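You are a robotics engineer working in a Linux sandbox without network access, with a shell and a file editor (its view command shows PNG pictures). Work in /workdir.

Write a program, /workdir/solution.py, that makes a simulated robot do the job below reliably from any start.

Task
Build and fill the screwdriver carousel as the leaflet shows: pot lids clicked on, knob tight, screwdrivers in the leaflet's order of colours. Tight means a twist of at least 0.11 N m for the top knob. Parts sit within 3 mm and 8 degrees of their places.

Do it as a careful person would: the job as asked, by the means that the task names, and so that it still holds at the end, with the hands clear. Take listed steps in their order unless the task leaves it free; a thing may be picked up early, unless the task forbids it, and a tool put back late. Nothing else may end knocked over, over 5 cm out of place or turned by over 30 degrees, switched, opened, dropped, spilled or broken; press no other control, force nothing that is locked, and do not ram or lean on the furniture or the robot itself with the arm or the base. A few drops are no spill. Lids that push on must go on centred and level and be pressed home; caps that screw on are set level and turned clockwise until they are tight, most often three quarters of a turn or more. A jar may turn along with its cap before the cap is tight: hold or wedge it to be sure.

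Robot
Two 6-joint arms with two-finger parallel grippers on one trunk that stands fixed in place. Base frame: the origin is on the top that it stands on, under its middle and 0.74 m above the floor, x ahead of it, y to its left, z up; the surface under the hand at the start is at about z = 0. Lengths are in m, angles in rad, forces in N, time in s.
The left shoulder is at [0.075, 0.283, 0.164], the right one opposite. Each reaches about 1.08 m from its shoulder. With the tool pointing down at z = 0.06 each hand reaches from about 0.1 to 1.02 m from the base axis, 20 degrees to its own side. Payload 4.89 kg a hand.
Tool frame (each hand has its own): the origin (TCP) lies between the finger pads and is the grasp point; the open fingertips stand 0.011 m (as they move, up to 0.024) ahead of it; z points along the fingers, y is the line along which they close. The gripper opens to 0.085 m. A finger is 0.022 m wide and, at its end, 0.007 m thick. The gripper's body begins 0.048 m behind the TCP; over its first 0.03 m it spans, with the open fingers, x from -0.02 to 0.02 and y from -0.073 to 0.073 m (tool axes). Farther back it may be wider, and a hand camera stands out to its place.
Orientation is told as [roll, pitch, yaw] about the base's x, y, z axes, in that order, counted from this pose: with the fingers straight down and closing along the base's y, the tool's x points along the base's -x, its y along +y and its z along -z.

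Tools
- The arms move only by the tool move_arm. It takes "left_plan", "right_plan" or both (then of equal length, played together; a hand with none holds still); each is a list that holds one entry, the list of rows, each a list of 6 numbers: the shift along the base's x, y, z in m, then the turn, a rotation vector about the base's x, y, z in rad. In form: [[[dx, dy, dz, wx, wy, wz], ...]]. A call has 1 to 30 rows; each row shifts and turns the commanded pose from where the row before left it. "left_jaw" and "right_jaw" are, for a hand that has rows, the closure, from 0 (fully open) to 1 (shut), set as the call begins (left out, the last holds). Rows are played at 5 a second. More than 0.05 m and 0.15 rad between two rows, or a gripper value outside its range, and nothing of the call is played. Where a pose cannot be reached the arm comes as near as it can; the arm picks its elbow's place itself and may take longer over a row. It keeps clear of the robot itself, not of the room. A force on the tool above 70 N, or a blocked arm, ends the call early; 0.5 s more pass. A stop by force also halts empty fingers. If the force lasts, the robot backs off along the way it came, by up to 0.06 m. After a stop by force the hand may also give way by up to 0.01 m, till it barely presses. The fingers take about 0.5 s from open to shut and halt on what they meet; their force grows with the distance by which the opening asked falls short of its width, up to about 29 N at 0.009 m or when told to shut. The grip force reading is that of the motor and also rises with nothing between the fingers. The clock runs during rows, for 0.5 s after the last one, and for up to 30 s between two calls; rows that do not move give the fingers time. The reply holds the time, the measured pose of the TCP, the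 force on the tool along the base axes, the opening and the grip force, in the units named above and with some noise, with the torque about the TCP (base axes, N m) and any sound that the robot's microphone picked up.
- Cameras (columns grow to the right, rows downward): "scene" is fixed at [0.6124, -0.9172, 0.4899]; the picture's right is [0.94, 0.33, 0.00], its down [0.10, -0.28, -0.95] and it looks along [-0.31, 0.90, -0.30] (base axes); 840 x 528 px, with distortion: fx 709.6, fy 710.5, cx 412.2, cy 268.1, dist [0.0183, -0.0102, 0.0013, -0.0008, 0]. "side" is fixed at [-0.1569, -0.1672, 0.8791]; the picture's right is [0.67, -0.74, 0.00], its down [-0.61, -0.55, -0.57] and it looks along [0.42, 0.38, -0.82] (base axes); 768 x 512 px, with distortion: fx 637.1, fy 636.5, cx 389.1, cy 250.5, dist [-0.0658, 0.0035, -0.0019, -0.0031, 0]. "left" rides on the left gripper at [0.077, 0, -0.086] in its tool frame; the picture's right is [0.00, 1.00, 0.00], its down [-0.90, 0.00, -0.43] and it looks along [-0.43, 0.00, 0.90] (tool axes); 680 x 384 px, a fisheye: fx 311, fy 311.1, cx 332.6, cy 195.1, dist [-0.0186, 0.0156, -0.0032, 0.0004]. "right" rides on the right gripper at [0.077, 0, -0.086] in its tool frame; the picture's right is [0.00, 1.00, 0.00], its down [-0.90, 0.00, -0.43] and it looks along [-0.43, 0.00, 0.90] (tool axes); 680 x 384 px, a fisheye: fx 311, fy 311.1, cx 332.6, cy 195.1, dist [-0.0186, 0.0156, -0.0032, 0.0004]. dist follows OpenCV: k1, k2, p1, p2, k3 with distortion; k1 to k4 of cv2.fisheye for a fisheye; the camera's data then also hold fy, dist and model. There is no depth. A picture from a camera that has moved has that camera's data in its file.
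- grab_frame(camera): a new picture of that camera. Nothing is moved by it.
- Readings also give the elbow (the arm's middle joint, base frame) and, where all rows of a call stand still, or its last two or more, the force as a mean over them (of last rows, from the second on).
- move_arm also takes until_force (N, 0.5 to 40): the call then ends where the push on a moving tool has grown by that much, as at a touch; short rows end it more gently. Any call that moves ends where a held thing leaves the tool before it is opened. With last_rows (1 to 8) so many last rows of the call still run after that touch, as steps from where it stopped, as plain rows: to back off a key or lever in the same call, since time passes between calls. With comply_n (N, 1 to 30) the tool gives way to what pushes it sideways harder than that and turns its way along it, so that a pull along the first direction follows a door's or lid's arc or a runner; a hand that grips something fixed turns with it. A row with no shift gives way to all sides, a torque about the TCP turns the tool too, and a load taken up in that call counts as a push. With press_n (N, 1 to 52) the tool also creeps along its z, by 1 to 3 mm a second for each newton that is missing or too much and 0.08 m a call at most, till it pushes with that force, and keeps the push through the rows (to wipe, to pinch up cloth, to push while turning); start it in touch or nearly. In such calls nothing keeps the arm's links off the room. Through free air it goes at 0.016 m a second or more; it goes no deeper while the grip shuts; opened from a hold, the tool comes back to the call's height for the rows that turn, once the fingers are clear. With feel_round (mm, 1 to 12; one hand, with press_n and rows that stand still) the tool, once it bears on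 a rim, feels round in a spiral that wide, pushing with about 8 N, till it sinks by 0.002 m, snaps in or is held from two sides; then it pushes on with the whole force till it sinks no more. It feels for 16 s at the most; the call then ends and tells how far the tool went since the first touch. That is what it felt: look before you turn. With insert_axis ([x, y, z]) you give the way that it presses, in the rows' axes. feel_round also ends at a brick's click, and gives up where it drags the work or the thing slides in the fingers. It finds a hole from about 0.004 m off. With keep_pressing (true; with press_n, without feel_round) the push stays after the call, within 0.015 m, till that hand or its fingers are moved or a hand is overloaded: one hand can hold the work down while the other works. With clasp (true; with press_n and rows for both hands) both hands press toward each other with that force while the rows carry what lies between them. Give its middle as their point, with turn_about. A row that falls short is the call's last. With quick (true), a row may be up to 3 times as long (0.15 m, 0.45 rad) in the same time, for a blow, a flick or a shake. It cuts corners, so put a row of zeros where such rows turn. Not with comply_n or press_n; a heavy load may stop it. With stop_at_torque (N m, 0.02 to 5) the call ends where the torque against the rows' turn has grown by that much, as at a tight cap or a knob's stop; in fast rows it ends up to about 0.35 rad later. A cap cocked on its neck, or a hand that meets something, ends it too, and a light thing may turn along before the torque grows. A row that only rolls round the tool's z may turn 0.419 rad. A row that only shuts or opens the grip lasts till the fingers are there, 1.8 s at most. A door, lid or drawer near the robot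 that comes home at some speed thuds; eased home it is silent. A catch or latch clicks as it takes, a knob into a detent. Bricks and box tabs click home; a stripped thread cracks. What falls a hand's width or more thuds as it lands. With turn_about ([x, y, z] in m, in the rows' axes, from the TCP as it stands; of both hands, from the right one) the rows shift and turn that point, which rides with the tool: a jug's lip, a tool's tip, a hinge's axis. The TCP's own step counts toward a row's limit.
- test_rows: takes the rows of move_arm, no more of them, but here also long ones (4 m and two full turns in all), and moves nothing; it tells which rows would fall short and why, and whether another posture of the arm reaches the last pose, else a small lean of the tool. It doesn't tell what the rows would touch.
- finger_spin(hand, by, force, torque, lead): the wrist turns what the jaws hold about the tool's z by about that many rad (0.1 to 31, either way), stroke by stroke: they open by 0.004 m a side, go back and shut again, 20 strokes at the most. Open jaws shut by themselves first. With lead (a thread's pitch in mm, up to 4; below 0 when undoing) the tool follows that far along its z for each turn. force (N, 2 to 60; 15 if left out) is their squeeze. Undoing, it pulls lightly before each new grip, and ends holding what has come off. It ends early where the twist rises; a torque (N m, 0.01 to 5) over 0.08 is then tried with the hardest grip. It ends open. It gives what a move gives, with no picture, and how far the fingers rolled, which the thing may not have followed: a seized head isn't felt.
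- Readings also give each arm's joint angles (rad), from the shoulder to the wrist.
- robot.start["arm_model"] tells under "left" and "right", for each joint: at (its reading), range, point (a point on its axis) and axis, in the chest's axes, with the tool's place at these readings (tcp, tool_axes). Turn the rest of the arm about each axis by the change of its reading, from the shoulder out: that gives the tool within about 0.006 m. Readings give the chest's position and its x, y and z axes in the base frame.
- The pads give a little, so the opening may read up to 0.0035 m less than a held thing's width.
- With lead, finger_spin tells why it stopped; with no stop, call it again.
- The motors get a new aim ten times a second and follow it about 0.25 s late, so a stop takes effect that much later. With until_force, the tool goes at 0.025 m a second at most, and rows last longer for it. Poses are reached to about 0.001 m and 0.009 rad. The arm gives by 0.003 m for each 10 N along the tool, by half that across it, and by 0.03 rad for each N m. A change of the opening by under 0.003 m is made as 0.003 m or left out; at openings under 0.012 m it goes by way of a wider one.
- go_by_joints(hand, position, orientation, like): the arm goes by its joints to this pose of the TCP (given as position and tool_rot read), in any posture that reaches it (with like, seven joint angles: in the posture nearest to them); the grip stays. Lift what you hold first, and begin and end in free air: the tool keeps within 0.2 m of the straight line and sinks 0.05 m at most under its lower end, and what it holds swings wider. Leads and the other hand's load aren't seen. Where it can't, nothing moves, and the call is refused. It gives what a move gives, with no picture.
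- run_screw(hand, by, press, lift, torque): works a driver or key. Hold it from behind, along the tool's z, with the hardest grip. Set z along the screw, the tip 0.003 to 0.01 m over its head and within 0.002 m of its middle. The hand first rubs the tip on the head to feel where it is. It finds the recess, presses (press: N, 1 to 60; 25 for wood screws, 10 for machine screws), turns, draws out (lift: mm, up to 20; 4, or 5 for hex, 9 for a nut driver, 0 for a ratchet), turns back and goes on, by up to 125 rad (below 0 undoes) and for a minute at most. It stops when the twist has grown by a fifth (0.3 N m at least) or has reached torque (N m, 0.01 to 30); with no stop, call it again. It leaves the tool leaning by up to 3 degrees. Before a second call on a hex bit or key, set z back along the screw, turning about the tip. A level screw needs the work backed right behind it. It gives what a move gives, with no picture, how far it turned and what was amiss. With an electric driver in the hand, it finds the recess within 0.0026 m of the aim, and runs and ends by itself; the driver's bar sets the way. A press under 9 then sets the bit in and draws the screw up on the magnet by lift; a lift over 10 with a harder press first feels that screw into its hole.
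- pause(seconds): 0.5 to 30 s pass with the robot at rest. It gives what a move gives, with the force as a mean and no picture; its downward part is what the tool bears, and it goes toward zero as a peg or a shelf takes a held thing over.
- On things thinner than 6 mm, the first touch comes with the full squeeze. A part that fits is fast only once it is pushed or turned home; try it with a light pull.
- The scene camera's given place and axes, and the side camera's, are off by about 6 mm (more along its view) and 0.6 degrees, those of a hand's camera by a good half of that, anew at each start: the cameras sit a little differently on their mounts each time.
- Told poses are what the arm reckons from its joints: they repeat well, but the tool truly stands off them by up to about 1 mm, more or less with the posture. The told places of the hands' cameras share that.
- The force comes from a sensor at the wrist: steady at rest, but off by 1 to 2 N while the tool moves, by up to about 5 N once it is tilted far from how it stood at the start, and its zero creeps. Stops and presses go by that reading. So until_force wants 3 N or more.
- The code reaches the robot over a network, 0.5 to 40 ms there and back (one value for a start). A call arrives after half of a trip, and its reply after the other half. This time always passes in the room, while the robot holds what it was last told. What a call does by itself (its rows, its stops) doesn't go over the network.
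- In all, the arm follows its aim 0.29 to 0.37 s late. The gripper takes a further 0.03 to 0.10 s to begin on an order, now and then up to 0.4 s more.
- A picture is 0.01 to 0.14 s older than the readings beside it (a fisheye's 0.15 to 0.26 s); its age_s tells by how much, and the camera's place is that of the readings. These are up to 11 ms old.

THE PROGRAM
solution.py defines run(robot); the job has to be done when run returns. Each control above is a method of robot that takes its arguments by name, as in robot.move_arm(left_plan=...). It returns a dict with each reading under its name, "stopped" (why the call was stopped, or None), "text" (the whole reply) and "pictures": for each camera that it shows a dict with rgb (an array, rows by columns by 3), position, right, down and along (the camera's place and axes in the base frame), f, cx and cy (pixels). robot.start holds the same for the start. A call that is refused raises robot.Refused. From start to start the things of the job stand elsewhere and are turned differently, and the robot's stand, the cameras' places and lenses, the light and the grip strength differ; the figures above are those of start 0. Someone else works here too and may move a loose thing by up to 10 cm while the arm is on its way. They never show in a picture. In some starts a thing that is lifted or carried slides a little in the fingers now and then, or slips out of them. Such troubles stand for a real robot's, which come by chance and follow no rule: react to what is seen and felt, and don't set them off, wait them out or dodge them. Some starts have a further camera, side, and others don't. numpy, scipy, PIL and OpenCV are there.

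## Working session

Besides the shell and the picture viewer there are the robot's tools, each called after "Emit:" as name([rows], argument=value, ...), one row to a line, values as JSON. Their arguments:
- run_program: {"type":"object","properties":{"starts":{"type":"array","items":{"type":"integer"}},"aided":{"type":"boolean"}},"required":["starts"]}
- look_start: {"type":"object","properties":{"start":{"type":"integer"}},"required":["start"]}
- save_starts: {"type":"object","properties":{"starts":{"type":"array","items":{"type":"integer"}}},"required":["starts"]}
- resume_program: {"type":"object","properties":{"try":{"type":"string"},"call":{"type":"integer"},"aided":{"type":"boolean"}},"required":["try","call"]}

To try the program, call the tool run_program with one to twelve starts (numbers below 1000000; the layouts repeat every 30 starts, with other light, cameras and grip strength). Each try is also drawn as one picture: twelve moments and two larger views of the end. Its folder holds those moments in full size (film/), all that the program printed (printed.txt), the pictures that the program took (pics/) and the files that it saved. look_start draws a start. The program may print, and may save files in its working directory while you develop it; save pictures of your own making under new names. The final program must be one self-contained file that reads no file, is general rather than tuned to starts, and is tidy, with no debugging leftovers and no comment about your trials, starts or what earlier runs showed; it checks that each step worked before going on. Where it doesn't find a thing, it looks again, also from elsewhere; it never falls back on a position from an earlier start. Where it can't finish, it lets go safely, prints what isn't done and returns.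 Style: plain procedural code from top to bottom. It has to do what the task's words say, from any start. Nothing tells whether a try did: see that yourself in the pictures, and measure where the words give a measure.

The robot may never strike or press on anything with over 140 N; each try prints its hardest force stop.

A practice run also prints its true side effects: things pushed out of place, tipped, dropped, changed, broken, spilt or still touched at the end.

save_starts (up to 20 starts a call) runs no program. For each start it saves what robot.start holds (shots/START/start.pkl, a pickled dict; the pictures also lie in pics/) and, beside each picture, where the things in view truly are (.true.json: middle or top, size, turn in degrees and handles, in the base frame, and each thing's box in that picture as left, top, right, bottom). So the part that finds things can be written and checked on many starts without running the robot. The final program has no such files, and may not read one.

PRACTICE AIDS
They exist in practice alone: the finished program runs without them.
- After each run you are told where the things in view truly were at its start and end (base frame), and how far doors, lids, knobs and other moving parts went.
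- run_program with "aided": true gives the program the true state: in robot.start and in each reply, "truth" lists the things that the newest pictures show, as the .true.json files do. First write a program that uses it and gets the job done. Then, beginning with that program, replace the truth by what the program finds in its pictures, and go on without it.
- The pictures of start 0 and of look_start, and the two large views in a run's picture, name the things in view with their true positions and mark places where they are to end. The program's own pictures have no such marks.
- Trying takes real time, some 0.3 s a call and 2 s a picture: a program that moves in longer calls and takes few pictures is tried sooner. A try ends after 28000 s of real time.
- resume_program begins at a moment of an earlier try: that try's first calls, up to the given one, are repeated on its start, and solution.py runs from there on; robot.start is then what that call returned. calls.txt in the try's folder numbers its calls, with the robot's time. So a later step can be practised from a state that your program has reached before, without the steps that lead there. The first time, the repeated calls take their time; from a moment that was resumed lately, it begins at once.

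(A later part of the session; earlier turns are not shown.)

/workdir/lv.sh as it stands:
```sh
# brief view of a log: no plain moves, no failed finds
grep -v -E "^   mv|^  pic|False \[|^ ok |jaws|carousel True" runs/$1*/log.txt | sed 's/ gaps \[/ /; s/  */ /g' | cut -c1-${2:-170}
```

```bash
cd /workdir && sed -n 1,430p src/main.py
```

```text
"""Build and fill the screwdriver carousel with the right arm and its hand camera.

Lengths are in mm and angles in degrees, save where they go to or come from the robot.
The hand's orientation is a heading (where its camera looks) and a tilt (fingers forward).
A part's place is the middle of its underside.
"""
from contextlib import suppress
from itertools import product

import cv2
import numpy as np
from scipy.optimize import least_squares
from scipy.spatial.transform import Rotation

# The leaflet's order, which runs counter-clockwise as seen from above.
COLOURS = ['green', 'yellow', 'orange', 'red', 'pink', 'purple', 'blue', 'teal']
STEPS = ['bearing', 'turntable'] + 3 * ['pot'] + 3 * ['lid'] + ['column', 'disc', 'knob'] + COLOURS

# Hue and its span, lowest and highest saturation, lowest and highest value,
# in a picture that is balanced on the table's colour.
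PAINTS = {
    'table': (38, 11, .145, .33, .5, 1.8), 'bare': (38, 13, .1, .31, .55, 1.8),
    'grey': (0, 999, -1, .14, .9, 9), 'slate': (0, 999, -1, .2, -1, .8),
    'dark': (0, 999, -1, 9, -1, .68), 'brass': (42, 9, .4, .74, .5, 9),
    'red': (3, 11, .55, 9, .4, 9), 'orange': (24, 8, .67, 9, .55, 9),
    'yellow': (48, 9, .66, 9, .6, 9), 'green': (125, 32, .38, 9, .3, 9),
    'teal': (180, 20, .42, 9, .35, 9), 'blue': (226, 22, .35, 9, .35, 9),
    'purple': (276, 22, .35, 9, .35, 9), 'pink': (336, 19, .3, .56, .65, 9),
}

# bodies: cylinders (radius, height); width: where it is gripped; low: the fingertips' height on it;
# seat: its height in the carousel; entry: the height at which it first meets its seat;
# rims: outlines, each the paint inside it and its circles (radius, height);
# signs: rings (height, inner radius, outer radius, paint, whether that paint is wanted there).
PARTS = {
    'foot': dict(
        bodies=[(70, 12), (5, 132)], seat=0,
        rims=[('slate', [(70, 10), (70, 1), (68.5, 12)])],
        signs=[(12, 15, 66, 'slate', True), (6, 76, 84, 'slate', False)]),
    'bearing': dict(
        bodies=[(17, 9)], width=34, low=1, seat=12, entry=132,
        rims=[(None, [(17, 8.5), (17, .5)]), (None, [(16.7, 9)]), ('dark', [(5.5, 9)])],
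        signs=[(9, 8, 15, 'brass', True), (9, 0, 3.5, 'dark', True), (4, 22, 26, 'bare', True)]),
    'turntable': dict(
        bodies=[(68, 8), (14, 26)], width=28, low=9, seat=21, entry=132,
        rims=[('blue', [(68, 4), (68, 0)])],
        signs=[(4, 20, 65, 'blue', True), (2, 73, 81, 'blue', False)]),
    'pot': dict(
        bodies=[(14, 24)], width=28, low=6, seat=25, entry=29,
        rims=[('dark', [(10.1, 24)]), (None, [(14, 14), (14, .5), (12.5, 24)])],
        signs=[(24, 0, 8, 'dark', True), (24, 10.5, 13, 'grey', True), (12, 23, 27, 'bare', True)]),
    'lid': dict(
        bodies=[(15.3, 9)], width=30.6, low=2, seat=45, entry=49,
        rims=[(None, [(15.3, 8.5), (15.3, .5)]), (None, [(15, 9)])],
        signs=[(9, 5, 13, 'yellow', True), (9, 0, 5, 'yellow', True), (4, 20, 24, 'bare', True)]),
    'column': dict(
        bodies=[(11, 49)], width=22, low=24, seat=47, entry=132,
        rims=[('dark', [(5.3, 49)]), (None, [(11, 48.5), (11, .5)]), (None, [(10.7, 49)])],
        signs=[(49, 0, 3.5, 'dark', True), (49, 6.5, 10, 'grey', True), (49, 13, 16, 'dark', False),
               (24, 0, 6, 'dark', False), (0, 24, 30, 'bare', True)]),
    'disc': dict(
        bodies=[(58, 8), (14, 20)], width=28, low=10, seat=96, entry=132,
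        rims=[('grey', [(58, 8), (58, 0)])],
        signs=[(8, 18, 38, 'grey', True), (8, 51, 56, 'grey', True), (4, 64, 72, 'grey', False)]),
    'knob': dict(
        bodies=[(14, 19)], width=28, low=3, seat=123, entry=132,
        rims=[('dark', [(14, 17), (14, 1), (12, 19)])],
        signs=[(17, 0, 11, 'dark', True), (3, 0, 11, 'dark', True), (9, 22, 26, 'bare', True)]),
}
PARTS.update({colour: dict(
    bodies=[(7.5, 108)], width=15, low=81, seat=66, entry=104, rest=6,
    rims=[(colour, [(7.5, 107), (7.5, 101)]), (colour, [(7, 39)])],
    signs=[(108, 0, 6, colour, True), (78, 0, 4, colour, True), (50, 0, 4, colour, True),
           (108, 10, 14, colour, False)]) for colour in COLOURS})

DOWN = np.diag([-1., 1, -1])
UP = np.array([0., 0, 1])
WORK_MIDDLE = np.array([310., 190, 0])
SHIFTS = np.mgrid[-4:4.1:.5, -4:4.1:.5].reshape(2, -1).T
SLIDES = np.mgrid[-4.5:4.6:.75, -.7:.8:.7, -11:2.1:1, -8:8.1:2].reshape(4, -1).T
S = {}


# ---------------------------------------------------------------- moving

def unit(angle):
    angle = np.radians(angle)
    return np.stack([np.cos(angle), np.sin(angle), 0 * angle], -1)


def bearing_of(vector):
    return np.degrees(np.arctan2(vector[1], vector[0]))


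def wrap(angle, period=360):
    return (angle + period / 2) % period - period / 2


def lean(heading, tilt):
    return Rotation.from_euler('ZY', [heading, -tilt], degrees=True).as_matrix() @ DOWN


def level(point, height):
    return np.array([point[0], point[1], height], float)


def apart(a, b):
    return np.hypot(a[0] - b[0], a[1] - b[1])


def fingertip(width):
    """How far the fingertips stand ahead of the TCP at an opening."""
    return 11 + 57.15 * (np.sqrt(1 - (width / 114.3 - .092) ** 2) - .759)


def wrist(tcp, axes):
    """The right arm's three wrist housings, its swing, and how much reach it has to spare."""
    centre = tcp - 242 * axes[:, 2]
    swing = bearing_of(centre - S['shoulder']) - np.degrees(np.arcsin(134 / max(apart(centre, S['shoulder']), 134)))
    side = unit(swing + 90)
    link = np.cross(axes[:, 2], side)
    middle = centre - 100 * link / np.linalg.norm(link)
    first = middle - 127 * side
    return np.array([centre, middle, first]), swing, 790 - np.linalg.norm(first - S['shoulder'])


def record(reply):
    S['reply'] = reply
    S['tcp'] = 1000 * np.array(reply['right_position'])
    S['axes'] = Rotation.from_euler('xyz', reply['right_tool_rot']).as_matrix() @ DOWN
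    S['force'] = np.array(reply.get('right_mean force', reply['right_contact_force']))
    S['width'] = 1000 * reply['right_width']
    S['snapped'] |= any(line.startswith('heard') and 'snap' in line for line in reply['text'].split('\n'))


def take_aim():
    """Take the measured pose for the commanded one."""
    S['aim'], S['aim_axes'] = S['tcp'], S['axes']
    swing = wrist(S['tcp'], S['axes'])[1]
    S['heading'] = swing + wrap(bearing_of(S['axes'][:, 1]) - 90 - swing)
    S['tilt'] = np.degrees(np.arcsin(S['axes'][:, 2] @ unit(S['heading'])))


def row(shift, start_axes, end_axes):
    return [float(value) for value in np.r_[shift / 1000, Rotation.from_matrix(end_axes @ start_axes.T).as_rotvec()]]


def move(to, heading=None, tilt=None, width=None, step=40, touch=None):
    """Go straight to a pose. With touch (N), stop at a contact and return False."""
    heading = S['heading'] if heading is None else heading
    tilt = S['tilt'] if tilt is None else tilt
    way = to - S['aim']
    if width is None and np.linalg.norm(way) + abs(heading - S['heading']) + abs(tilt - S['tilt']) < .25:
        return True
    count = int(max(np.linalg.norm(way) / step, np.hypot(heading - S['heading'], tilt - S['tilt']) / 7.5)) + 1
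    poses = [S['aim_axes']] + [lean(*angles) for angles in
                               np.linspace([S['heading'], S['tilt']], [heading, tilt], count + 1)[1:]]
    rows = [row(way / count, a, b) for a, b in zip(poses, poses[1:])] + 2 * [6 * [0.]]
    options = {} if touch is None else {'until_force': touch}
    if width is not None:
        options['right_jaw'] = 1 - width / 85
    for first in range(0, len(rows), 30):
        record(S['robot'].move_arm(right_plan=[rows[first:first + 30]], **options))
        stopped = S['reply']['stopped']
        if stopped and "row's line" in stopped:
            S['aim'] = S['aim'] + way * ((S['tcp'] - S['aim']) @ way) / (way @ way)
            S['aim_axes'] = poses[-1]
            return False
        if stopped:
            take_aim()
            raise RuntimeError(stopped)
    S['aim'], S['aim_axes'], S['heading'], S['tilt'] = np.array(to, float), poses[-1], heading, tilt
    if np.linalg.norm(S['force']) < 2.5:
        if np.linalg.norm(S['tcp'] - to) > 6:
            take_aim()
            raise RuntimeError('the arm fell short')
        S['aim'] += .3 * (S['tcp'] - S['aim'])
    return True


def set_jaws(width):
    record(S['robot'].move_arm(right_plan=[3 * [6 * [0.]]], right_jaw=1 - width / 85))


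def sink(height):
    """Go straight down to a height or till the tool rests on something; tell whether it got there."""
    free = S['force'][2]
    while not move(level(S['aim'], height), step=5, touch=4):
        move(S['aim'] - 1.5 * UP)
        if S['force'][2] - free > 2.5:
            return False
        if S['aim'][2] < height + .5:
            break
    return True


def rise(height):
    if height > S['aim'][2] + 45:
        move(S['aim'] + 40 * UP, step=15)
    if height > S['aim'][2]:
        move(level(S['aim'], height))


def travel(to, heading, tilt, width=None):
    """Go to a pose above the work; the hand turns over the carousel, where it has room."""
    rise(min(to[2], clear_height()))
    if abs(heading - S['heading']) + abs(tilt - S['tilt']) > 3:
        hub = level(S['centre'], max(to[2], clear_height()))
        if apart(S['aim'], hub) > 70:
            move(hub, width=width)
        move(hub, heading, tilt, width)
    move(to, heading, tilt, width)


def clear_height():
    """The TCP's height at which the hand and its load pass over all the parts."""
    tallest = 174 if COLOURS[0] in S['done'] else 136
    load = -(lean(0, S['hold']['tilt']) @ S['hold']['offset'])[2] if S['hold'] else 28
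    return tallest + load + 10


def park_left_arm():
    """Raise the left arm and swing it aside, along a path of joint angles."""
    model = S['robot'].start['arm_model']['left']
    waypoints = [S['reply']['left_joint angles'], [0, 0, 0, .4, .4, np.pi / 2, 0], [1.2, 0, 0, .3, .3, np.pi / 2, 0]]
    poses = []
    for start, end in zip(waypoints, waypoints[1:]):
        for angles in np.linspace(start, end, int(np.abs(np.subtract(end, start)).max() / .06) + 2):
            tcp, axes = np.array(model['tcp']), np.eye(3)
            for joint in reversed(range(7)):
                turn = Rotation.from_rotvec(np.array(model['axis'][joint]) * (angles[joint] - model['at'][joint]))
                tcp = turn.apply(tcp - model['point'][joint]) + model['point'][joint]
                axes = turn.as_matrix() @ axes
            poses.append((1000 * tcp, axes))
    rows = [row(b[0] - a[0], a[1], b[1]) for a, b in zip(poses, poses[1:])]
    for first in range(0, len(rows), 30):
        record(S['robot'].move_arm(left_plan=[rows[first:first + 30]]))
    if S['reply']['left_position'][2] < .5:
        raise RuntimeError('the left arm is in the way')


# ---------------------------------------------------------------- seeing

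def project(pic, points):
    seen = (points - pic['eye']) @ pic['axes'].T
    radius = np.hypot(seen[..., 0], seen[..., 1]) + 1e-9
    angle = np.arctan2(radius, seen[..., 2])
    scale = angle * np.polyval([*pic['dist'][::-1], 1], angle * angle) / radius
    return np.stack([pic['f'] * scale * seen[..., 0] + pic['cx'], pic['fy'] * scale * seen[..., 1] + pic['cy']], -1)


def sample(image, pixels):
    flat = pixels.reshape(-1, pixels.shape[-2], 2).astype(np.float32)
    return cv2.remap(image, flat, None, cv2.INTER_LINEAR).reshape(pixels.shape[:-1] + image.shape[2:])


def remount(pic, mount):
    """Correct a picture's told camera pose by a shift and a turn in the camera's own axes."""
    eye, axes = pic['told']
    pic['eye'] = eye + mount[:3] @ axes
    pic['axes'] = Rotation.from_rotvec(mount[3:6], degrees=True).as_matrix().T @ axes


def grid(middle, half, step):
    offsets = np.arange(-round(half / step), round(half / step) + 1) * step
    return middle + np.stack([*np.meshgrid(offsets, offsets), np.zeros(2 * offsets.shape)], -1)


def unhidden(pic):
    """A mask of the pixels that lie inside the lens and are not covered by the fingers."""
    rows, columns = np.indices(pic['rgb'].shape[:2])
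    mask = (np.hypot(columns - pic['cx'], rows - pic['cy']) < 1.03 * pic['f']) & (rows > 1) & (rows < len(rows) - 19)
    mask = mask.astype(np.float32)
    half, tip = pic['width'] / 2, fingertip(pic['width'])
    pad = [(12.5, half + y, tip + z) for y in (-1.5, 15) for z in (2, -40)]
    links = [(21, half - 1.5, tip - 37), (21, half + 26, tip - 37), (21, 75, -50), (21, 75, -70), (21, 4, -50)]
    for side in (-1, 1):
        for corners in (pad, links):
            points = np.array([(x * face, y * side, z) for x, y, z in corners for face in (-1, 1)])
            outline = project(pic, pic['tcp'] + points @ pic['tool'].T)
            cv2.fillConvexPoly(mask, cv2.convexHull(outline.round().astype(np.int32)), 0)
    return mask


def look():
    pic = dict(S['robot'].grab_frame(camera='right')['pictures']['right'],
               width=S['width'], tcp=S['tcp'], tool=S['axes'], paints={})
    left, _, right = np.linalg.svd([pic['right'], pic['down'], pic['along']])
    pic['told'] = 1000 * np.array(pic['position']), left @ right
    remount(pic, S['mount'])
    pic['clear'] = unhidden(pic)
    image = cv2.GaussianBlur(pic['rgb'].astype(np.float32), (0, 0), .7)
    pixels = project(pic, grid(WORK_MIDDLE, 230, 10))
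    colours = sample(image, pixels)[sample(pic['clear'], pixels) > .99] + 1
    table = np.median(colours, 0) if S['table'] is None else S['table']
    for _ in range(3):
        alike = (np.ptp(np.log(colours / table), axis=1) < .09) & (colours[:, 1] > .6 * table[1])
        table = np.median(colours[alike], 0) if alike.sum() > 60 else table
    if S['table'] is None:
        S['table'] = table
    pic['image'] = image / table
    return pic


def likeness(pic, paint):
    """How much each pixel looks like a paint, from 0 to 1."""
    if paint not in pic['paints']:
        hue, span, pale, rich, dim, bright = PAINTS[paint]
        h, s, v = cv2.split(cv2.cvtColor(pic['image'] / np.float32([.91, .98, 1.11]), cv2.COLOR_RGB2HSV))
        margins = [(span - abs(wrap(h - hue))) / 6, (s - pale) / .06, (rich - s) / .06, (v - dim) / .15, (bright - v) / .15]
        pic['paints'][paint] = np.clip(np.minimum.reduce(margins) + .5, 0, 1)
    return pic['paints'][paint]


def spot(pics, kind, middle, half, avoid=()):
    """The upright part's likeliest place within a square, by its colours, and a score of about 0 to 1."""
    signs = PARTS[kind]['signs']
    rim = max(sign[2] for sign in signs)
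    step = 4 if rim > 50 else 1.5
    places = grid(middle, half + rim, step)
    scores = np.ones((len(pics),) + places.shape[:2], np.float32)
    for height, inner, outer, paint, wanted in signs:
        radius = np.linalg.norm(grid(0, outer, step), axis=2)
        ring = np.float32((radius >= inner) & (radius <= outer))
        ring /= ring.sum()
        for score, pic in zip(scores, pics):
            pixels = project(pic, places + height * UP)
            clear, match = sample(pic['clear'], pixels), sample(likeness(pic, paint), pixels)
            share = cv2.filter2D(clear * (match if wanted else 1 - match), -1, ring)
            score *= np.maximum(share / np.maximum(cv2.filter2D(clear, -1, ring), .7) - .2, 0) / .8
    score = np.sort(scores, 0)[-3:].mean(0) * (np.abs(places - middle).max(2) <= half)
    for x, y, radius in avoid:
        score[np.hypot(places[..., 0] - x, places[..., 1] - y) < radius] = 0
    best = np.unravel_index(score.argmax(), score.shape)
    return places[best], score[best]


def outlines(pic, kind, place, axes):
    """For each of a part's rims: the paint inside it, its visible points in the part's frame, and their normals."""
    for paint, circles in PARTS[kind]['rims']:
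        count = int(np.clip(circles[0][0] * 3, 36, 120))
        each = np.arange(count)
        points = np.array([radius * unit(each * 360 / count) + height * UP for radius, height in circles])
        pixels = project(pic, place + points @ axes.T)
        normals = (np.roll(pixels[0], 1, 0) - np.roll(pixels[0], -1, 0))[:, ::-1] * [1, -1]
        normals /= np.linalg.norm(normals, axis=1, keepdims=True)
        normals *= np.sign(((pixels[0] - pixels[0].mean(0)) * normals).sum())
        yield paint, points[(pixels * normals).sum(2).argmax(0), each], normals


def edge_at(pic, paint, pixels, normals):
    """The contrast across these pixels, and how much it looks like an edge of that paint (0 to 1)."""
    inner, outer = sample(pic['image'], pixels - normals), sample(pic['image'], pixels + normals)
    contrast = np.linalg.norm(inner - outer, axis=-1)
    relative = contrast / (.3 + (inner + outer).mean(-1) / 2)
    inside = sample(likeness(pic, paint), pixels - 2.5 * normals) if paint else 1
    return contrast, relative / (relative + .2) * (.25 + .75 * inside) * sample(pic['clear'], pixels)


def trace(pic, kind, place, axes, reach):
    """Search for edges along a part's outlines, so many pixels to either side.

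    Returns the outline points in the part's frame, the edges' pixels and normals, and how many points are in view.
    """
    found, visible = [], 0
    steps = np.arange(-reach - .5, reach + .6, .5)
    for paint, points, normals in outlines(pic, kind, place, axes):
        pixels, each = project(pic, place + points @ axes.T), np.arange(len(points))
        lines = pixels[:, None] + steps[:, None] * normals[:, None]
        contrast, strength = edge_at(pic, paint, lines, normals[:, None])
        strength = strength[:, 1:-1] * (contrast[:, 1:-1] >= np.maximum(contrast[:, :-2], contrast[:, 2:]))
        best = strength.argmax(1)
        before, at, after = (contrast[each, best + shift] for shift in range(3))
        offsets = steps[best + 1] + .25 * np.clip((before - after) / np.minimum(before - 2 * at + after, -1e-6), -1, 1)
        clear = sample(pic['clear'], lines).min(1) > .99
        keep = clear & (strength[each, best] > .27)
        visible += clear.sum()
        found.append((points[keep], (pixels + offsets[:, None] * normals)[keep], normals[keep]))
    return [np.concatenate(column) for column in zip(*found)] + [visible]


def misfit(pic, edges, place, axes):
    points, pixels, normals, _ = edges
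    return ((project(pic, place + points @ axes.T) - pixels) * normals).sum(1)


def fit(pic, kind, pose, trials, spread):
    """Fit pose(values) to a part's edges, starting from the best of the trials.

    The values are expected near zero, with the given spread. Returns them and the share of the outline that fits.
    """
    score = 0
    for paint, points, normals in outlines(pic, kind, *pose(0 * trials[0])):
        still, *shifted = (project(pic, place + points @ axes.T)
                           for place, axes in map(pose, np.eye(len(spread) + 1)[:, 1:]))
        score += edge_at(pic, paint, still + np.tensordot(trials, shifted - still, 1), normals)[1].sum(1)
    values = trials[(score - .3 * ((trials / spread) ** 2).sum(1)).argmax()]
    for _ in range(2):
        edges = trace(pic, kind, *pose(values), 2)
        if len(edges[0]) < 8:
            return values, 0
        values = least_squares(lambda v: np.r_[misfit(pic, edges, *pose(v)), .3 * v / spread], values,
                               loss='cauchy', f_scale=.5, max_nfev=15).x
    return values, (abs(misfit(pic, edges, *pose(values))) < .8).sum() / max(edges[3], 20)


def measure(pic, kind, place):
    """The exact place of an upright part that stands within a few mm of the given one, or None."""
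    shift, share = fit(pic, kind, lambda v: (place + level(v, 0), np.eye(3)), SHIFTS, [5, 5])
    return place + level(shift, 0) if share > .45 else None


def pattern_turn(pic, centre, orbit, radii, count, cap):
    """The turn of so many equal circles that lie evenly round a centre, by the contrast across them."""
    turns = np.arange(0, 360, .25)
    middles, ring = centre + orbit * unit(turns)[:, None], unit(np.arange(0, 360, 7.5))
    score = 0
    for radius in radii:
        inner, outer = (project(pic, middles + (radius + side) * ring) for side in (-.7, .7))
        contrast = np.linalg.norm(sample(pic['image'], inner) - sample(pic['image'], outer), axis=2)
        score += (np.minimum(contrast, cap) * sample(pic['clear'], inner) * sample(pic['clear'], outer)).mean(1)
    return turns[score.reshape(count, -1).sum(0).argmax()]


def painted(pic, paint, point, radius):
    """The share of a small level patch that shows a paint."""
    return sample(likeness(pic, paint), project(pic, grid(point, radius, radius / 3))).mean()


def calibrate(pics, places):
```

```bash
cd /workdir && sed -n 430,900p src/main.py
```

```text
def calibrate(pics, places):
    """Find how the camera sits on the hand from the big round parts' rims in many pictures."""
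    kinds = list(places)
    values = np.r_[S['mount'], np.ravel([places[kind][:2] for kind in kinds])]
    weights = np.r_[3 * [1 / 4], 3 * [1 / .4], 2 * len(kinds) * [0]]

    def errors(trial):
        for pic in pics:
            remount(pic, trial)
        centres = trial[6:].reshape(-1, 2)
        return np.concatenate([misfit(pic, edges, level(centres[index], 0), np.eye(3))
                               for pic, index, edges in sightings] + [trial * weights])

    for reach in (8, 5, 3, 2, 2):
        sightings = [(pic, index, trace(pic, kinds[index], level(centre, 0), np.eye(3), reach))
                     for pic in pics for index, centre in enumerate(values[6:].reshape(-1, 2))
                     if apart(pic['eye'], centre) < 220]
        values = least_squares(errors, values, loss='cauchy', f_scale=reach / 5, max_nfev=10).x
        residual = np.median(abs(errors(values)))
    S['mount'] = values[:6]
    for pic in pics:
        pic['clear'] = unhidden(pic)
    return level(values[6:], 0), residual


# ---------------------------------------------------------------- finding

def view_from(eye, heading, tilt):
    """Take a picture with the camera at this point, or as near to it as the arm reaches."""
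    axes = lean(heading, tilt)
    tcp = eye - axes @ [77, 0, -86]
    while wrist(tcp, axes)[2] < 0:
        tcp = tcp + 10 * unit(bearing_of(S['shoulder'] - tcp))
    while min(apart(tcp, post) - post[2] for post in S['fixed']) < 100:
        tcp = tcp + 10 * unit(bearing_of(WORK_MIDDLE - tcp))
    with suppress(RuntimeError):
        travel(tcp, heading, tilt, None if S['hold'] else 85)
    return look()


def survey(heading, tilt):
    """Pictures of the whole work area from above."""
    eyes = [(430, -40), (170, -40), (170, 110), (430, 110), (430, 260), (200, 260), (240, 400), (420, 400)]
    return [view_from(level(eye, 360), heading, tilt) for eye in eyes]


def footprints(thing):
    """Circles in which a thing cannot stand, because another or the robot is there."""
    others = [(*other['place'][:2], PARTS[other['kind']]['bodies'][0][0] + 4)
              for other in S['loose'] if other is not thing and other['place'] is not None]
    return others + [(*S['centre'][:2], 75)] + [(x, y, radius + 10) for x, y, radius, _ in S['fixed']]


def find(pics, thing, middle, half, least):
    """Look for a thing on the table and note its place; tell whether it was found."""
    place, score = spot(pics, thing['kind'], level(middle, PARTS[thing['kind']].get('rest', 0)), half, footprints(thing))
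    if score > least:
        thing['place'] = place
        if thing['kind'] in COLOURS:
            S['block'][thing['kind']] = place
    return score > least


def search(thing):
    """Look for a thing that is not at its place: round where it last was, then everywhere from three sides."""
    if thing['place'] is not None:
        last, thing['place'] = thing['place'], None
        eyes = [.75 * last + .25 * WORK_MIDDLE + 70 * unit(angle) for angle in (0, 120, 240)]
        if find([view_from(level(eye, 360), -80, -15) for eye in eyes], thing, last, 140, .45):
            return
    for heading, tilt in ((-80, -15), (70, 0), (170, -10)):
        if find(survey(heading, tilt), thing, WORK_MIDDLE, 360, .3):
            return
    raise LookupError('it was not found')


def refresh(pic):
    """Follow the loose things that have left their places; tell whether any has."""
    moved = False
    for thing in S['loose']:
        if thing['place'] is not None and apart(thing['place'], pic['tcp']) < 200:
            if spot([pic], thing['kind'], thing['place'], 6)[1] < .2:
                moved |= find([pic], thing, thing['place'], 120, .65)
    return moved


def map_surroundings(pics):
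    """Posts (x, y, radius, height) for all that is neither bare table nor a part; wide things count as tall."""
    places = grid(WORK_MIDDLE, 450, 10)
    bare, views = 0, 0
    for pic in pics:
        pixels = project(pic, places)
        seen = sample(pic['clear'], pixels) * (np.linalg.norm(places - pic['eye'], axis=2) < 1.8 * pic['eye'][2])
        bare, views = bare + seen * sample(likeness(pic, 'table'), pixels), views + seen
    taken = bare < .4 * views
    for x, y, radius in footprints(None) + [(*place[:2], 45) for place in S['block'].values()]:
        taken &= np.hypot(places[..., 0] - x, places[..., 1] - y) > radius + 15
    depth = 10 * cv2.distanceTransform(taken.astype(np.uint8), cv2.DIST_L2, 3)
    near_edge = taken & (depth < 80)
    return np.c_[places[near_edge][:, :2], np.full(near_edge.sum(), 5), 5 * depth[near_edge] - 25]


def get_bearings():
    """Survey the table, calibrate the camera round the foot, and find the parts."""
    pics = []
    for heading, tilt in ((-80, -15), (70, 0), (170, -10)):
        pics += survey(heading, tilt)
        robot_itself = [(x, y, radius + 60) for x, y, radius, _ in S['fixed']]
        spots = {kind: spot(pics, kind, WORK_MIDDLE, 360, robot_itself) for kind in ('foot', 'turntable', 'disc')}
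        if spots['foot'][1] < .4:
            continue
        S['centre'] = spots['foot'][0]
        for angle in (-60, 30, 120, 210):
            pics.append(view_from(S['centre'] - 35 * unit(angle) + 262 * UP, angle, 0))
        S['centre'], residual = calibrate(pics, {kind: place for kind, (place, score) in spots.items() if score > .4})
        if residual < .5:
            break
    else:
        raise RuntimeError('the foot was not found')
    for kind in ['turntable', 'disc'] + COLOURS + ['column'] + 3 * ['pot'] + 3 * ['lid'] + ['bearing', 'knob']:
        S['loose'].append({'kind': kind, 'place': None})
        find(pics, S['loose'][-1], WORK_MIDDLE, 360, .25)
    S['surroundings'] = map_surroundings(pics)


def see_carousel(pic):
    """Measure where the carousel stands, by its uppermost round plate, and how that plate is turned."""
    fitted = ['foot'] + S['done'] + ([] if S['hold'] else [S['step']])
    plates = [kind for kind in ('disc', 'turntable', 'foot') if kind in fitted]
    plates = plates[:2] if plates[0] == S['step'] else plates[:1]
    for moved, kind in product((False, True), plates):
        place, score = level(S['centre'], PARTS[kind]['seat']), 1
        if moved:
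            place, score = spot([pic], kind, place, 130)
        place = measure(pic, kind, place) if score > .15 else None
        if place is not None:
            break
    else:
        return False
    S['centre'] = level(place, 0)
    if kind == 'turntable':
        S['turn'] += wrap(pattern_turn(pic, place + 8 * UP, 44, (14.7, 17.2), 3, .15) - S['turn'], 120)
    if kind == 'disc':
        S['turn'] += wrap(pattern_turn(pic, place + 8 * UP, 45, (4.5,), 8, .3) - S['turn'], 45)
    return True


def view_carousel():
    """Look at the carousel from above; if need be from higher up and from other sides."""
    heading, tilt = S['heading'], S['tilt'] if S['hold'] else np.clip(S['tilt'], 0, 10)
    for height, heading in ((0, heading), (60, heading), (60, 70), (60, 180), (60, -40)):
        ahead = (55 - 2 * tilt) * unit(heading)
        if S['hold'] and S['step'] in ('turntable', 'disc'):
            ahead += min((120 * unit(heading + side) for side in (-90, 90)), key=lambda aside: aside[1] - aside[0])
        travel(level(S['centre'] + ahead, clear_height() + height), heading, tilt)
        pic = look()
        if see_carousel(pic):
            return pic
    raise RuntimeError('the carousel was not seen')


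# ---------------------------------------------------------------- planning

def hand_spheres(width):
    """The hand as spheres (x, y, z, radius) in the tool's frame."""
    half, tip = width / 2, fingertip(width)
    finger = [(x, half + 6.5, tip - back, 6.5) for x in (-5, 5) for back in (6, 18, 30)]
    finger += [(x, y, z, 10) for x in (-8, 8)
               for y, z in ((half + 10, -20), (half + 26, -33), (half / 2 + 45, -52), (59, -72))]
    finger += [(0, 25, -68, 20)]
    body = [(0, 0, -68, 20), (0, 0, -125, 38), (0, 0, -170, 38), (-44, 0, -100, 15), (55, 0, -110, 14), (85, 0, -105, 22)]
    return np.array(finger + [(x, -y, z, radius) for x, y, z, radius in finger] + body)


def socket(kind, index):
    """Where a part belongs in the carousel; the index counts the seats or the holes."""
    place = level(S['centre'], PARTS[kind]['seat'])
    if kind in ('pot', 'lid'):
        return place + 44 * unit(S['turn'] + 120 * index)
    if kind in COLOURS:
        return place + 45 * unit(S['turn'] + 45 * index)
    return place


def posts(skip=None):
    """The parts, the screwdrivers' block and the robot's own bases as posts (x, y, radius, height)."""
    standing = [(thing['kind'], thing['place']) for thing in S['loose'] if thing is not skip and thing['place'] is not None]
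    standing += [(kind, socket(kind, S['done'][:step].count(kind) if kind not in COLOURS else COLOURS.index(kind)))
                 for step, kind in enumerate(S['done'])] + [('foot', S['centre'])]
    parts = [(*place[:2], radius, place[2] + height) for kind, place in standing for radius, height in PARTS[kind]['bodies']]
    return np.array(parts + [(*place[:2], 31, 44) for place in S['block'].values()] + S['fixed'])


def gaps(spheres, cylinders):
    """For each post, the gap to the nearest sphere."""
    out = np.linalg.norm(spheres[:, None, :2] - cylinders[:, :2], axis=2) - cylinders[:, 2]
    above = spheres[:, None, 2] - cylinders[:, 3]
    distance = np.hypot(np.maximum(out, 0), np.maximum(above, 0)) + np.minimum(np.maximum(out, above), 0)
    return (distance - spheres[:, None, 3]).min(0)


def plan(place, offsets, width, top, skip=None, liked=None):
    """Choose the heading and tilt with most room for the hand at a place and on the way up to a height.

    offsets gives, for each tilt on offer, the way from the TCP to the place in the tool's frame.
    """
    hand, known = hand_spheres(width), posts(skip)
    vague = S['surroundings'][np.linalg.norm(S['surroundings'][:, :2] - place[:2], axis=1) < 200]
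    liked = wrist(place, DOWN)[1] if liked is None else liked
    choices = []
    for tilt, offset in offsets.items():
        for heading in range(-100, 245, 5):
            axes = lean(heading, tilt)
            tcp = place - axes @ offset
            cost = .4 * tilt + .03 * abs(wrap(heading - liked))
            cost += 300 * sum(abs(heading - a) < 25 and tilt == b for a, b in S['failed'])
            for pose in (tcp, level(tcp, top), level(S['centre'], top)):
                housings, swing, spare = wrist(pose, axes)
                cost += 200 * max(-spare, 0) + 200 * max(abs(heading - swing) - 163, 0)
                spheres = np.r_[np.c_[pose + hand[:, :3] @ axes.T, hand[:, 3]], np.c_[housings, 3 * [60]]]
                cost += (np.maximum(10 - gaps(spheres, known), 0) ** 2).sum()
                if pose is tcp:
                    cost += 1.5 * max(10 - gaps(spheres, vague).min(initial=10), 0)
            choices.append((cost, heading, tilt))
    return min(choices)[1:]


def grip_offset(kind, tilt):
    """The way from the TCP to a part's place, in the tool's frame, for a grip at this tilt."""
    part, slope = PARTS[kind], np.radians(tilt)
    height = part['low'] + fingertip(part['width']) * np.cos(slope) + 11 * np.sin(slope)
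    return lean(0, tilt).T @ [12 * np.sin(slope), 0, -height]


# ---------------------------------------------------------------- handling

def holding(kind):
    return abs(S['width'] - PARTS[kind]['width'] + 1) < 3.5 and S['reply']['right_grip_force'] > 5


def pick(thing):
    """Find a thing, grip it and lift it clear."""
    kind, part = thing['kind'], PARTS[thing['kind']]
    opening = part['width'] + 11
    # Parts that go far down the spindle are held aslant, so that the palm passes the spindle's top.
    tilts = [28] if kind in ('bearing', 'turntable') else [0, 10, 20, 30]
    offsets = {tilt: grip_offset(kind, tilt) for tilt in tilts}
    if thing['place'] is None:
        search(thing)
    top = max(clear_height(), part['low'] + 155)
    heading, tilt = plan(thing['place'], offsets, opening, top, thing)
    way = lean(heading, tilt) @ offsets[tilt]
    S['failed'].append((heading, tilt))
    travel(level(thing['place'] - way, clear_height()), heading, tilt, opening)
    if refresh(look()):
        S['failed'].pop()
        raise RuntimeError('something was moved')
    hover = thing['place'] - way + (part['bodies'][-1][1] - part['low'] + 20) * UP
    if not sink(hover[2]):
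        raise RuntimeError('something is in the way')
    pic = look()
    place, score = spot([pic], kind, thing['place'], 9)
    place = measure(pic, kind, place if score > .2 else thing['place'])
    if place is None:
        search(thing)
        raise RuntimeError('it was not at its place')
    thing['place'] = place
    move(level(place - way, hover[2]))
    if not sink((place - way)[2]) and S['tcp'][2] > (place - way)[2] + 3:
        raise RuntimeError('the fingers met something')
    move(level(S['aim'], max(S['aim'][2], S['tcp'][2])))
    set_jaws(0)
    if not holding(kind):
        set_jaws(opening)
        raise RuntimeError('the grip missed')
    offset = S['axes'].T @ (place - S['tcp']) * [1, 0, 1]
    S['hold'] = {'offset': offset, 'tilt': tilt, 'seen': None}
    if not see_hold(look()):
        S['hold']['seen'] = .5
    S['failed'].clear()
    rise(top)
    move(level(S['centre'], clear_height()))


def see_hold(pic):
    """Measure how the part lies in the fingers, where it may have slid; tell whether it was seen."""
    hold = S['hold']
    upright = lean(0, hold['tilt']).T
    arm = (PARTS[S['step']]['low'] + 8) * UP

    def pose(values):
        shift, pitch = np.split(np.r_[values, 0, 0][:4], [3])
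        axes = upright @ Rotation.from_euler('y', pitch[0], degrees=True).as_matrix()
        offset = hold['offset'] + upright @ (shift + arm) - axes @ arm
        return pic['tcp'] + pic['tool'] @ offset, pic['tool'] @ axes

    values, share = fit(pic, S['step'], pose, SHIFTS, [2, 2])
    if hold['seen'] and (abs(values[0]) > .9 or share < .8 * hold['seen']):
        values, share = fit(pic, S['step'], pose, SLIDES, [1.5, 1, 4, 2])
        hold['tilt'] += values[3] * (share > .4)
    if share > .4:
        hold['offset'] = pic['tool'].T @ (pose(values)[0] - pic['tcp'])
        hold['seen'] = hold['seen'] or share
    return share > .4


def target_of(kind):
    return socket(kind, COLOURS.index(kind) if kind in COLOURS else S['done'].count(kind))


def put(thing):
    """Carry the held part to the carousel, feel it into its seat and let go."""
    kind, part, hold = thing['kind'], PARTS[thing['kind']], S['hold']
    opening = part['width'] + 9
    if kind == COLOURS[0]:
        S['turn'] = 135 + wrap(S['turn'] - 135, 45)
    inward = bearing_of(S['centre'] - target_of(kind)) if kind in ['pot', 'lid'] + COLOURS else None
    heading, tilt = plan(target_of(kind), {hold['tilt']: hold['offset']}, opening, clear_height(), thing, inward)
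    travel(level(S['centre'], clear_height()), heading, tilt)
    see_hold(view_carousel())
    target = target_of(kind)

    def tcp_for(place):
        return place - lean(heading, hold['tilt']) @ hold['offset']

    def height():
        return (S['tcp'] + S['axes'] @ hold['offset'])[2]

    travel(level(tcp_for(target), clear_height()), heading, hold['tilt'])
    if kind in ('pot', 'lid'):
        sink(tcp_for(level(target, part['entry'] + 45))[2])
        pic = look()
        see_hold(pic)
        see_carousel(pic)
        target = target_of(kind)
        if kind == 'lid':
            pot = measure(pic, 'pot', level(target, PARTS['pot']['seat']))
            if pot is None:
                raise RuntimeError('the pot was not seen')
            target = level(pot, part['seat'])
        move(level(tcp_for(target), S['aim'][2]), tilt=hold['tilt'])
    for nudge in [0 * UP] + [1.3 * unit(heading + angle) for angle in (0, 180, 90, 270)]:
        sink(tcp_for(target - 4 * UP)[2])
        if height() > part['seat'] + 2:
            see_hold(look())
        if height() < max(part['seat'] + 2, min(part['seat'] + 10, part['entry'] - 15)):
            break
        above = tcp_for(level(target + nudge, part['entry'] + 4))
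        move(level(S['aim'], max(above[2], S['tcp'][2] + 3)), step=15)
        move(level(above, S['aim'][2]), tilt=hold['tilt'])
    else:
        raise RuntimeError('it did not go into its seat')
    move(level(S['aim'], S['tcp'][2]))
    set_jaws(opening)
    S['hold'] = None


def press_lid(place):
    """Press the lid home with the shut fingertips, harder step by step until it snaps."""
    top = 9 + fingertip(0)
    heading, _ = plan(place, {0: top * UP}, 0, clear_height(), liked=S['heading'])
    travel(level(place, clear_height()), heading, 0, 0)
    sink(place[2] + top - 5)
    while not S['snapped'] and S['force'][2] < 50 and S['aim'][2] > place[2] + top - 30:
        move(S['aim'] - 2 * UP)
    move(level(S['aim'], place[2] + top + 10), step=5)
    if not S['snapped']:
        raise LookupError('the lid did not click')


def tighten_knob(place):
    """Spin the knob down its thread, then turn it on in small steps until the wrist feels enough twist."""
    grip = place - lean(0, 0) @ grip_offset('knob', 0)
    travel(level(grip, clear_height()), S['heading'], 0, 40)
    sink(grip[2])
    for _ in range(4):
        record(S['robot'].finger_spin(hand='right', by=20, force=20, torque=.15, lead=.8))
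        take_aim()
        if S['reply']['stopped']:
            break
    move(level(place, S['aim'][2]), 90, 0)
    free = S['reply']['right_wrist_torque'][2]
    set_jaws(0)
    twists = [0]
    while len(twists) < 30 and min(twists[-2:]) < .16:
        move(S['aim'], S['heading'] - 1.5)
        twists.append(S['reply']['right_wrist_torque'][2] - free)
    set_jaws(40)
    if min(twists[-2:]) < .16:
        raise LookupError('the knob did not get tight')


def build_step(kind):
    """Put one part in its place, trying again after any trouble."""
    thing = next(thing for thing in S['loose'] if thing['kind'] == kind)
    S.update(step=kind, failed=[], snapped=False)
    reason = 'it does not sit in its place'
    for _ in range(10):
        try:
            if not S['hold']:
                pick(thing)
            put(thing)
        except RuntimeError as trouble:
            reason = trouble
            if holding(kind):
                continue
            if not S['hold']:
                continue
            S['hold'] = None
        place = measure(view_carousel(), kind, target_of(kind))
        if place is not None and apart(place, target_of(kind)) < 3:
            break
    else:
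        raise LookupError(reason)
    S['loose'] = [other for other in S['loose'] if other is not thing]
    if kind == 'lid':
        press_lid(place)
    if kind == 'knob':
        tighten_knob(place)
    S['done'].append(kind)


def run(robot):
    chest = np.array(robot.start['chest position'])
    left, right = (1000 * (chest + robot.start['arm_model'][hand]['point'][0]) for hand in ('left', 'right'))
    S.update(robot=robot, shoulder=right, mount=np.zeros(6), table=None, step=None, centre=WORK_MIDDLE, turn=0., hold=None, snapped=False,
             loose=[], done=[], failed=[], block={},
             fixed=[(left[0], left[1], 78, 240), (0, 0, 66, 110), (0, 0, 30, 900)])
    record(robot.start)
    take_aim()
    try:
        park_left_arm()
        get_bearings()
        for kind in STEPS:
            build_step(kind)
    except (RuntimeError, LookupError, robot.Refused) as trouble:
        print('Not done: %s (%s).' % (', '.join(STEPS[len(S['done']):]), trouble))
    rise(260)
```

View /workdir/start0/pics/000_scene.png

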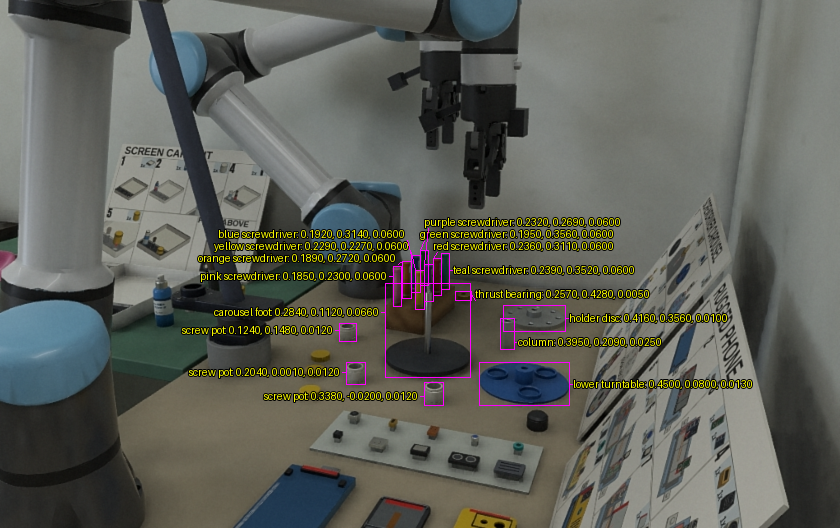

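```bash
cd /workdir && ls runs runs/016_start2 && bash lv.sh 016_start2 200 | tail -90
```

```text
runs:
003_start0
004_start0
005_start1
006_start0
006_start1
006_start10
006_start11
006_start2
006_start3
006_start4
006_start5
006_start6
006_start7
006_start8
006_start9
007_start0
008_start0
009_start0
010_start0
011_start0
012_start0
013_start0
014_start0
015_start0
016_start0
016_start1
016_start2

runs/016_start2:
calls.txt
dev.pkl
film
film.png
log.txt
pics
printed.txt
solution.py
 measure turntable [280. 113.5 21. ] -> [0.3 0.4 0. ] share 0.84 ERR [ 0.4 -1.1] z0 21 tilt 0 yaw -27.0
 measure lid [256.2 150.7 45. ] -> [ 0.5 -0.7 0. ] share 0.74 
 plan [256.8 150. 45. ] (-55, 0) (5, [256, 151, 14, 49]), (21, [280, 114, 5, 132])] vague 97 spare 241
 * [heard: snap] 
== STEP lid t 528.6 call 294
 plan [170.5 22. 0. ] (60, 0) (45, [0, 0, 30, 900]), (48, [0, 0, 66, 110])] vague 9 spare 371
 measure lid [170.5 23.5 0. ] -> [-0.1 -0.8 0. ] share 0.74 
 hold True ([0.3, -0.], 0.79) tilt 0.0 
 plan [260.6 74.6 45. ] (65, 0) (8, [261, 75, 14, 49]), (20, [280, 114, 68, 29])] vague 27 spare 304
 measure turntable [280.4 113.9 21. ] -> [-0.2 -0.5 0. ] share 0.80 ERR [ 0.1 -1.6] z0 21 tilt 0 yaw -28.0
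 hold True [([-3., 0.5], 0.85), ([-3.8, 0.6, 1.5, 2.1], 0.92)] tilt 2.1 
 hold True ([-0.1, -0.6], 0.85) tilt 2.1 
 measure turntable [280.1 113.4 21. ] -> [0.1 0.5 0. ] share 0.83 ERR [ 0.2 -1.1] z0 21 tilt 0 yaw -28.0
 measure pot [258.2 75.8 25. ] -> [ 0.9 -1.1 0. ] share 0.67 ERR [ 0.2 -1.4] z0 25 tilt 0 yaw 159.0
 measure turntable [280.2 113.9 21. ] -> [0.1 0.2 0. ] share 0.61 ERR [ 0.3 -0.9] z0 21 tilt 0 yaw -27.0
 measure lid [260.2 75. 45. ] -> [-0.3 1.2 0. ] share 0.79 
 plan [259.9 76.2 45. ] (65, 0) (5, [260, 75, 14, 49]), (21, [280, 114, 5, 132])] vague 32 spare 302
 * [heard: snap] 
== STEP column t 594.0 call 334
 plan [379. 179.5 0. ] (50, 0) (23, [280, 114, 5, 132]), (35, [280, 114, 68, 29])] vague 110 spare 169
 measure column [380.5 179.5 0. ] -> [-0.8 -0.5 0. ] share 0.78 ERR [-0.3 -1. ] z0 0 tilt 0 yaw -172.0
 hold True ([0.1, 0.1], 0.6) tilt 0.0 HELD [ 1.6 -0. -0. ] tilt 1
 plan [280.3 114.1 47. ] (55, 0) (11, [280, 114, 5, 132]), (19, [257, 151, 15, 54])] vague 73 spare 254
 measure turntable [280.3 114.1 21. ] -> [-0.1 0.2 0. ] share 0.87 ERR [ 0.2 -0.7] z0 21 tilt 0 yaw -27.0
 hold True ([-0., 0.3], 0.68) tilt 0.0 HELD [ 1.4 -0.5 0.2] tilt 1
 measure turntable [280.2 114.3 21. ] -> [ 0.1 -0. 0. ] share 0.83 ERR [ 0.3 -0.8] z0 21 tilt 0 yaw -27.0
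 measure column [280.3 114.2 47. ] -> [-0.1 0.3 0. ] share 0.52 ERR [ 0.2 -0.4] z0 47 tilt 0 yaw -166.0
== STEP disc t 639.7 call 365
 plan [390. 398. 0.] (60, 10) (49, [270, 362, 31, 44]), (56, [270, 362, 8, 114])] vague 114 spare 25
 measure disc [390. 398. 0.] -> [-1.1 -1. 0. ] share 0.66 ERR [-0.1 -1. ] z0 0 tilt 0 yaw 0.0
 hold True ([-0.1, 0.1], 0.59) tilt 10.0 HELD [ 1. -0. -0.] tilt 0
 plan [280.3 114.2 96. ] (55, 10) (14, [280, 114, 5, 132]), (17, [280, 114, 11, 96])] vague 60 spare 307
 measure turntable [280.3 114.2 21. ] -> [-0.1 0.7 0. ] share 0.45 ERR [ 0.2 -0. ] z0 21 tilt 0 yaw -27.0
 hold True ([-0.5, 0.4], 0.54) tilt 10.0 HELD [ 0.6 0.1 -1.8] tilt 1
 measure disc [280.2 115. 96. ] -> [-0.1 -0.4 0. ] share 1.00 ERR [ 0.1 -0.4] z0 96 tilt 0 yaw -13.0
 measure disc [280.1 114.6 96. ] -> [0. 0. 0.] share 1.00 ERR [ 0.1 -0.4] z0 96 tilt 0 yaw -13.0
== STEP knob t 678.5 call 390
 plan [446.5 -48.5 0. ] (-85, 30) (78, [280, 115, 58, 104]), (80, [323, 104, 15, 54])] vague 11 spare 218
 measure knob [446.5 -45.5 0. ] -> [-1.9 -4.3 0. ] share 0.86 
 hold True ([-0.2, 0.2], 0.53) tilt 30.0 
 plan [280.1 114.6 123. ] (55, 30) (14, [280, 115, 5, 132]), (16, [280, 115, 14, 116])] vague 9 spare 402
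 measure disc [280.1 114.6 96. ] -> [0. 0.1 0. ] share 0.83 ERR [ 0.1 -0.3] z0 96 tilt 0 yaw -13.0
 hold True [([-1.9, 0.2], 0.58), ([-2.4, 0.2, 0.5, -3.4], 1.0)] tilt 26.6 
 measure disc [280.1 114.7 96. ] -> [-0. 0.3 0. ] share 1.00 ERR [ 0.1 -0. ] z0 96 tilt 0 yaw -13.0
 measure knob [280.1 115. 123. ] -> [-0. 0.2 0. ] share 0.76 
 * [fingers rolled: 18.326, strokes: 7] 
 * [fingers rolled: 15.708, strokes: 6] 
 * [fingers rolled: 3.159, strokes: 4] the twist at the wrist rose to the torque asked for
== STEP green t 902.6 call 433
 plan [230.5 382. 6. ] (70, 0) (10, [270, 362, 8, 114]), (25, [210, 344, 8, 114])] vague 99 spare 15
 measure green [227.5 382. 6. ] -> None share 0.33 
 find green True [229. 383.5 6. ] 0.71 3
!! pick RuntimeError it was not at its place
 plan [229. 383.5 6. ] (45, 0) (12, [270, 362, 8, 114]), (22, [210, 344, 8, 114])] vague 104 spare 14
 measure green [229. 382. 6.] -> None share 0.36 
 find green True [229. 383.5 6. ] 0.70 3
!! pick RuntimeError it was not at its place
 plan [229. 383.5 6. ] (95, 0) (13, [270, 362, 8, 114]), (18, [210, 344, 8, 114])] vague 96 spare 14
 measure green [227.5 383.5 6. ] -> None share 0.29 
 find green True [229. 383.5 6. ] 0.73 3
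!! pick RuntimeError it was not at its place
 plan [229. 383.5 6. ] (20, 0) (11, [60, 420, 78, 240]), (15, [210, 344, 8, 114])] vague 107 spare 14
 measure green [227.5 383.5 6. ] -> None share 0.33 
 find green True [229. 383.5 6. ] 0.74 3
!! pick RuntimeError it was not at its place
 plan [229. 383.5 6. ] (120, 0) (11, [210, 344, 8, 114]), (19, [270, 362, 8, 114])] vague 96 spare 14
 measure green [227.5 383.5 6. ] -> None share 0.35 
 find green True [229. 383.5 6. ] 0.72 3
!! pick RuntimeError it was not at its place
 plan [229. 383.5 6. ] (145, 0) (10, [210, 344, 8, 114]), (28, [270, 362, 8, 114])] vague 96 spare 14
 measure green [227.5 383.5 6. ] -> None share 0.38 
 find green True [229. 383.5 6. ] 0.72 3
!! pick RuntimeError it was not at its place
 plan [229. 383.5 6. ] (175, 0) (10, [210, 344, 8, 114]), (22, [270, 362, 8, 114])] vague 101 spare 14
 measure green [229. 383.5 6. ] -> None share 0.33 
 find green True [229. 383.5 6. ] 0.67 3
!! pick RuntimeError it was not at its place
 plan [229. 383.5 6. ] (-50, 0) (10, [210, 344, 8, 114]), (18, [60, 420, 78, 240])] vague 96 spare 14
 measure green [229. 382. 6.] -> None share 0.36 
 find green True [229. 383.5 6. ] 0.71 3
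!! pick RuntimeError it was not at its place
 plan [229. 383.5 6. ] (200, 0) (15, [210, 344, 8, 114]), (15, [270, 362, 8, 114])] vague 107 spare 14
 measure green [229. 383.5 6. ] -> None share 0.44 
 find green True [229. 383.5 6. ] 0.71 3
!! pick RuntimeError it was not at its place
 plan [229. 383.5 6. ] (70, 10) (12, [270, 362, 8, 114]), (23, [210, 344, 8, 114])] vague 100 spare 61
 measure green [227.5 382. 6. ] -> None share 0.31 
 find green True [229. 383.5 6. ] 0.67 3
!! pick RuntimeError it was not at its place
END [bearing, turntable, pot, pot, pot, lid, lid, lid, column, disc, knob] t 1183.3 real 1046
```

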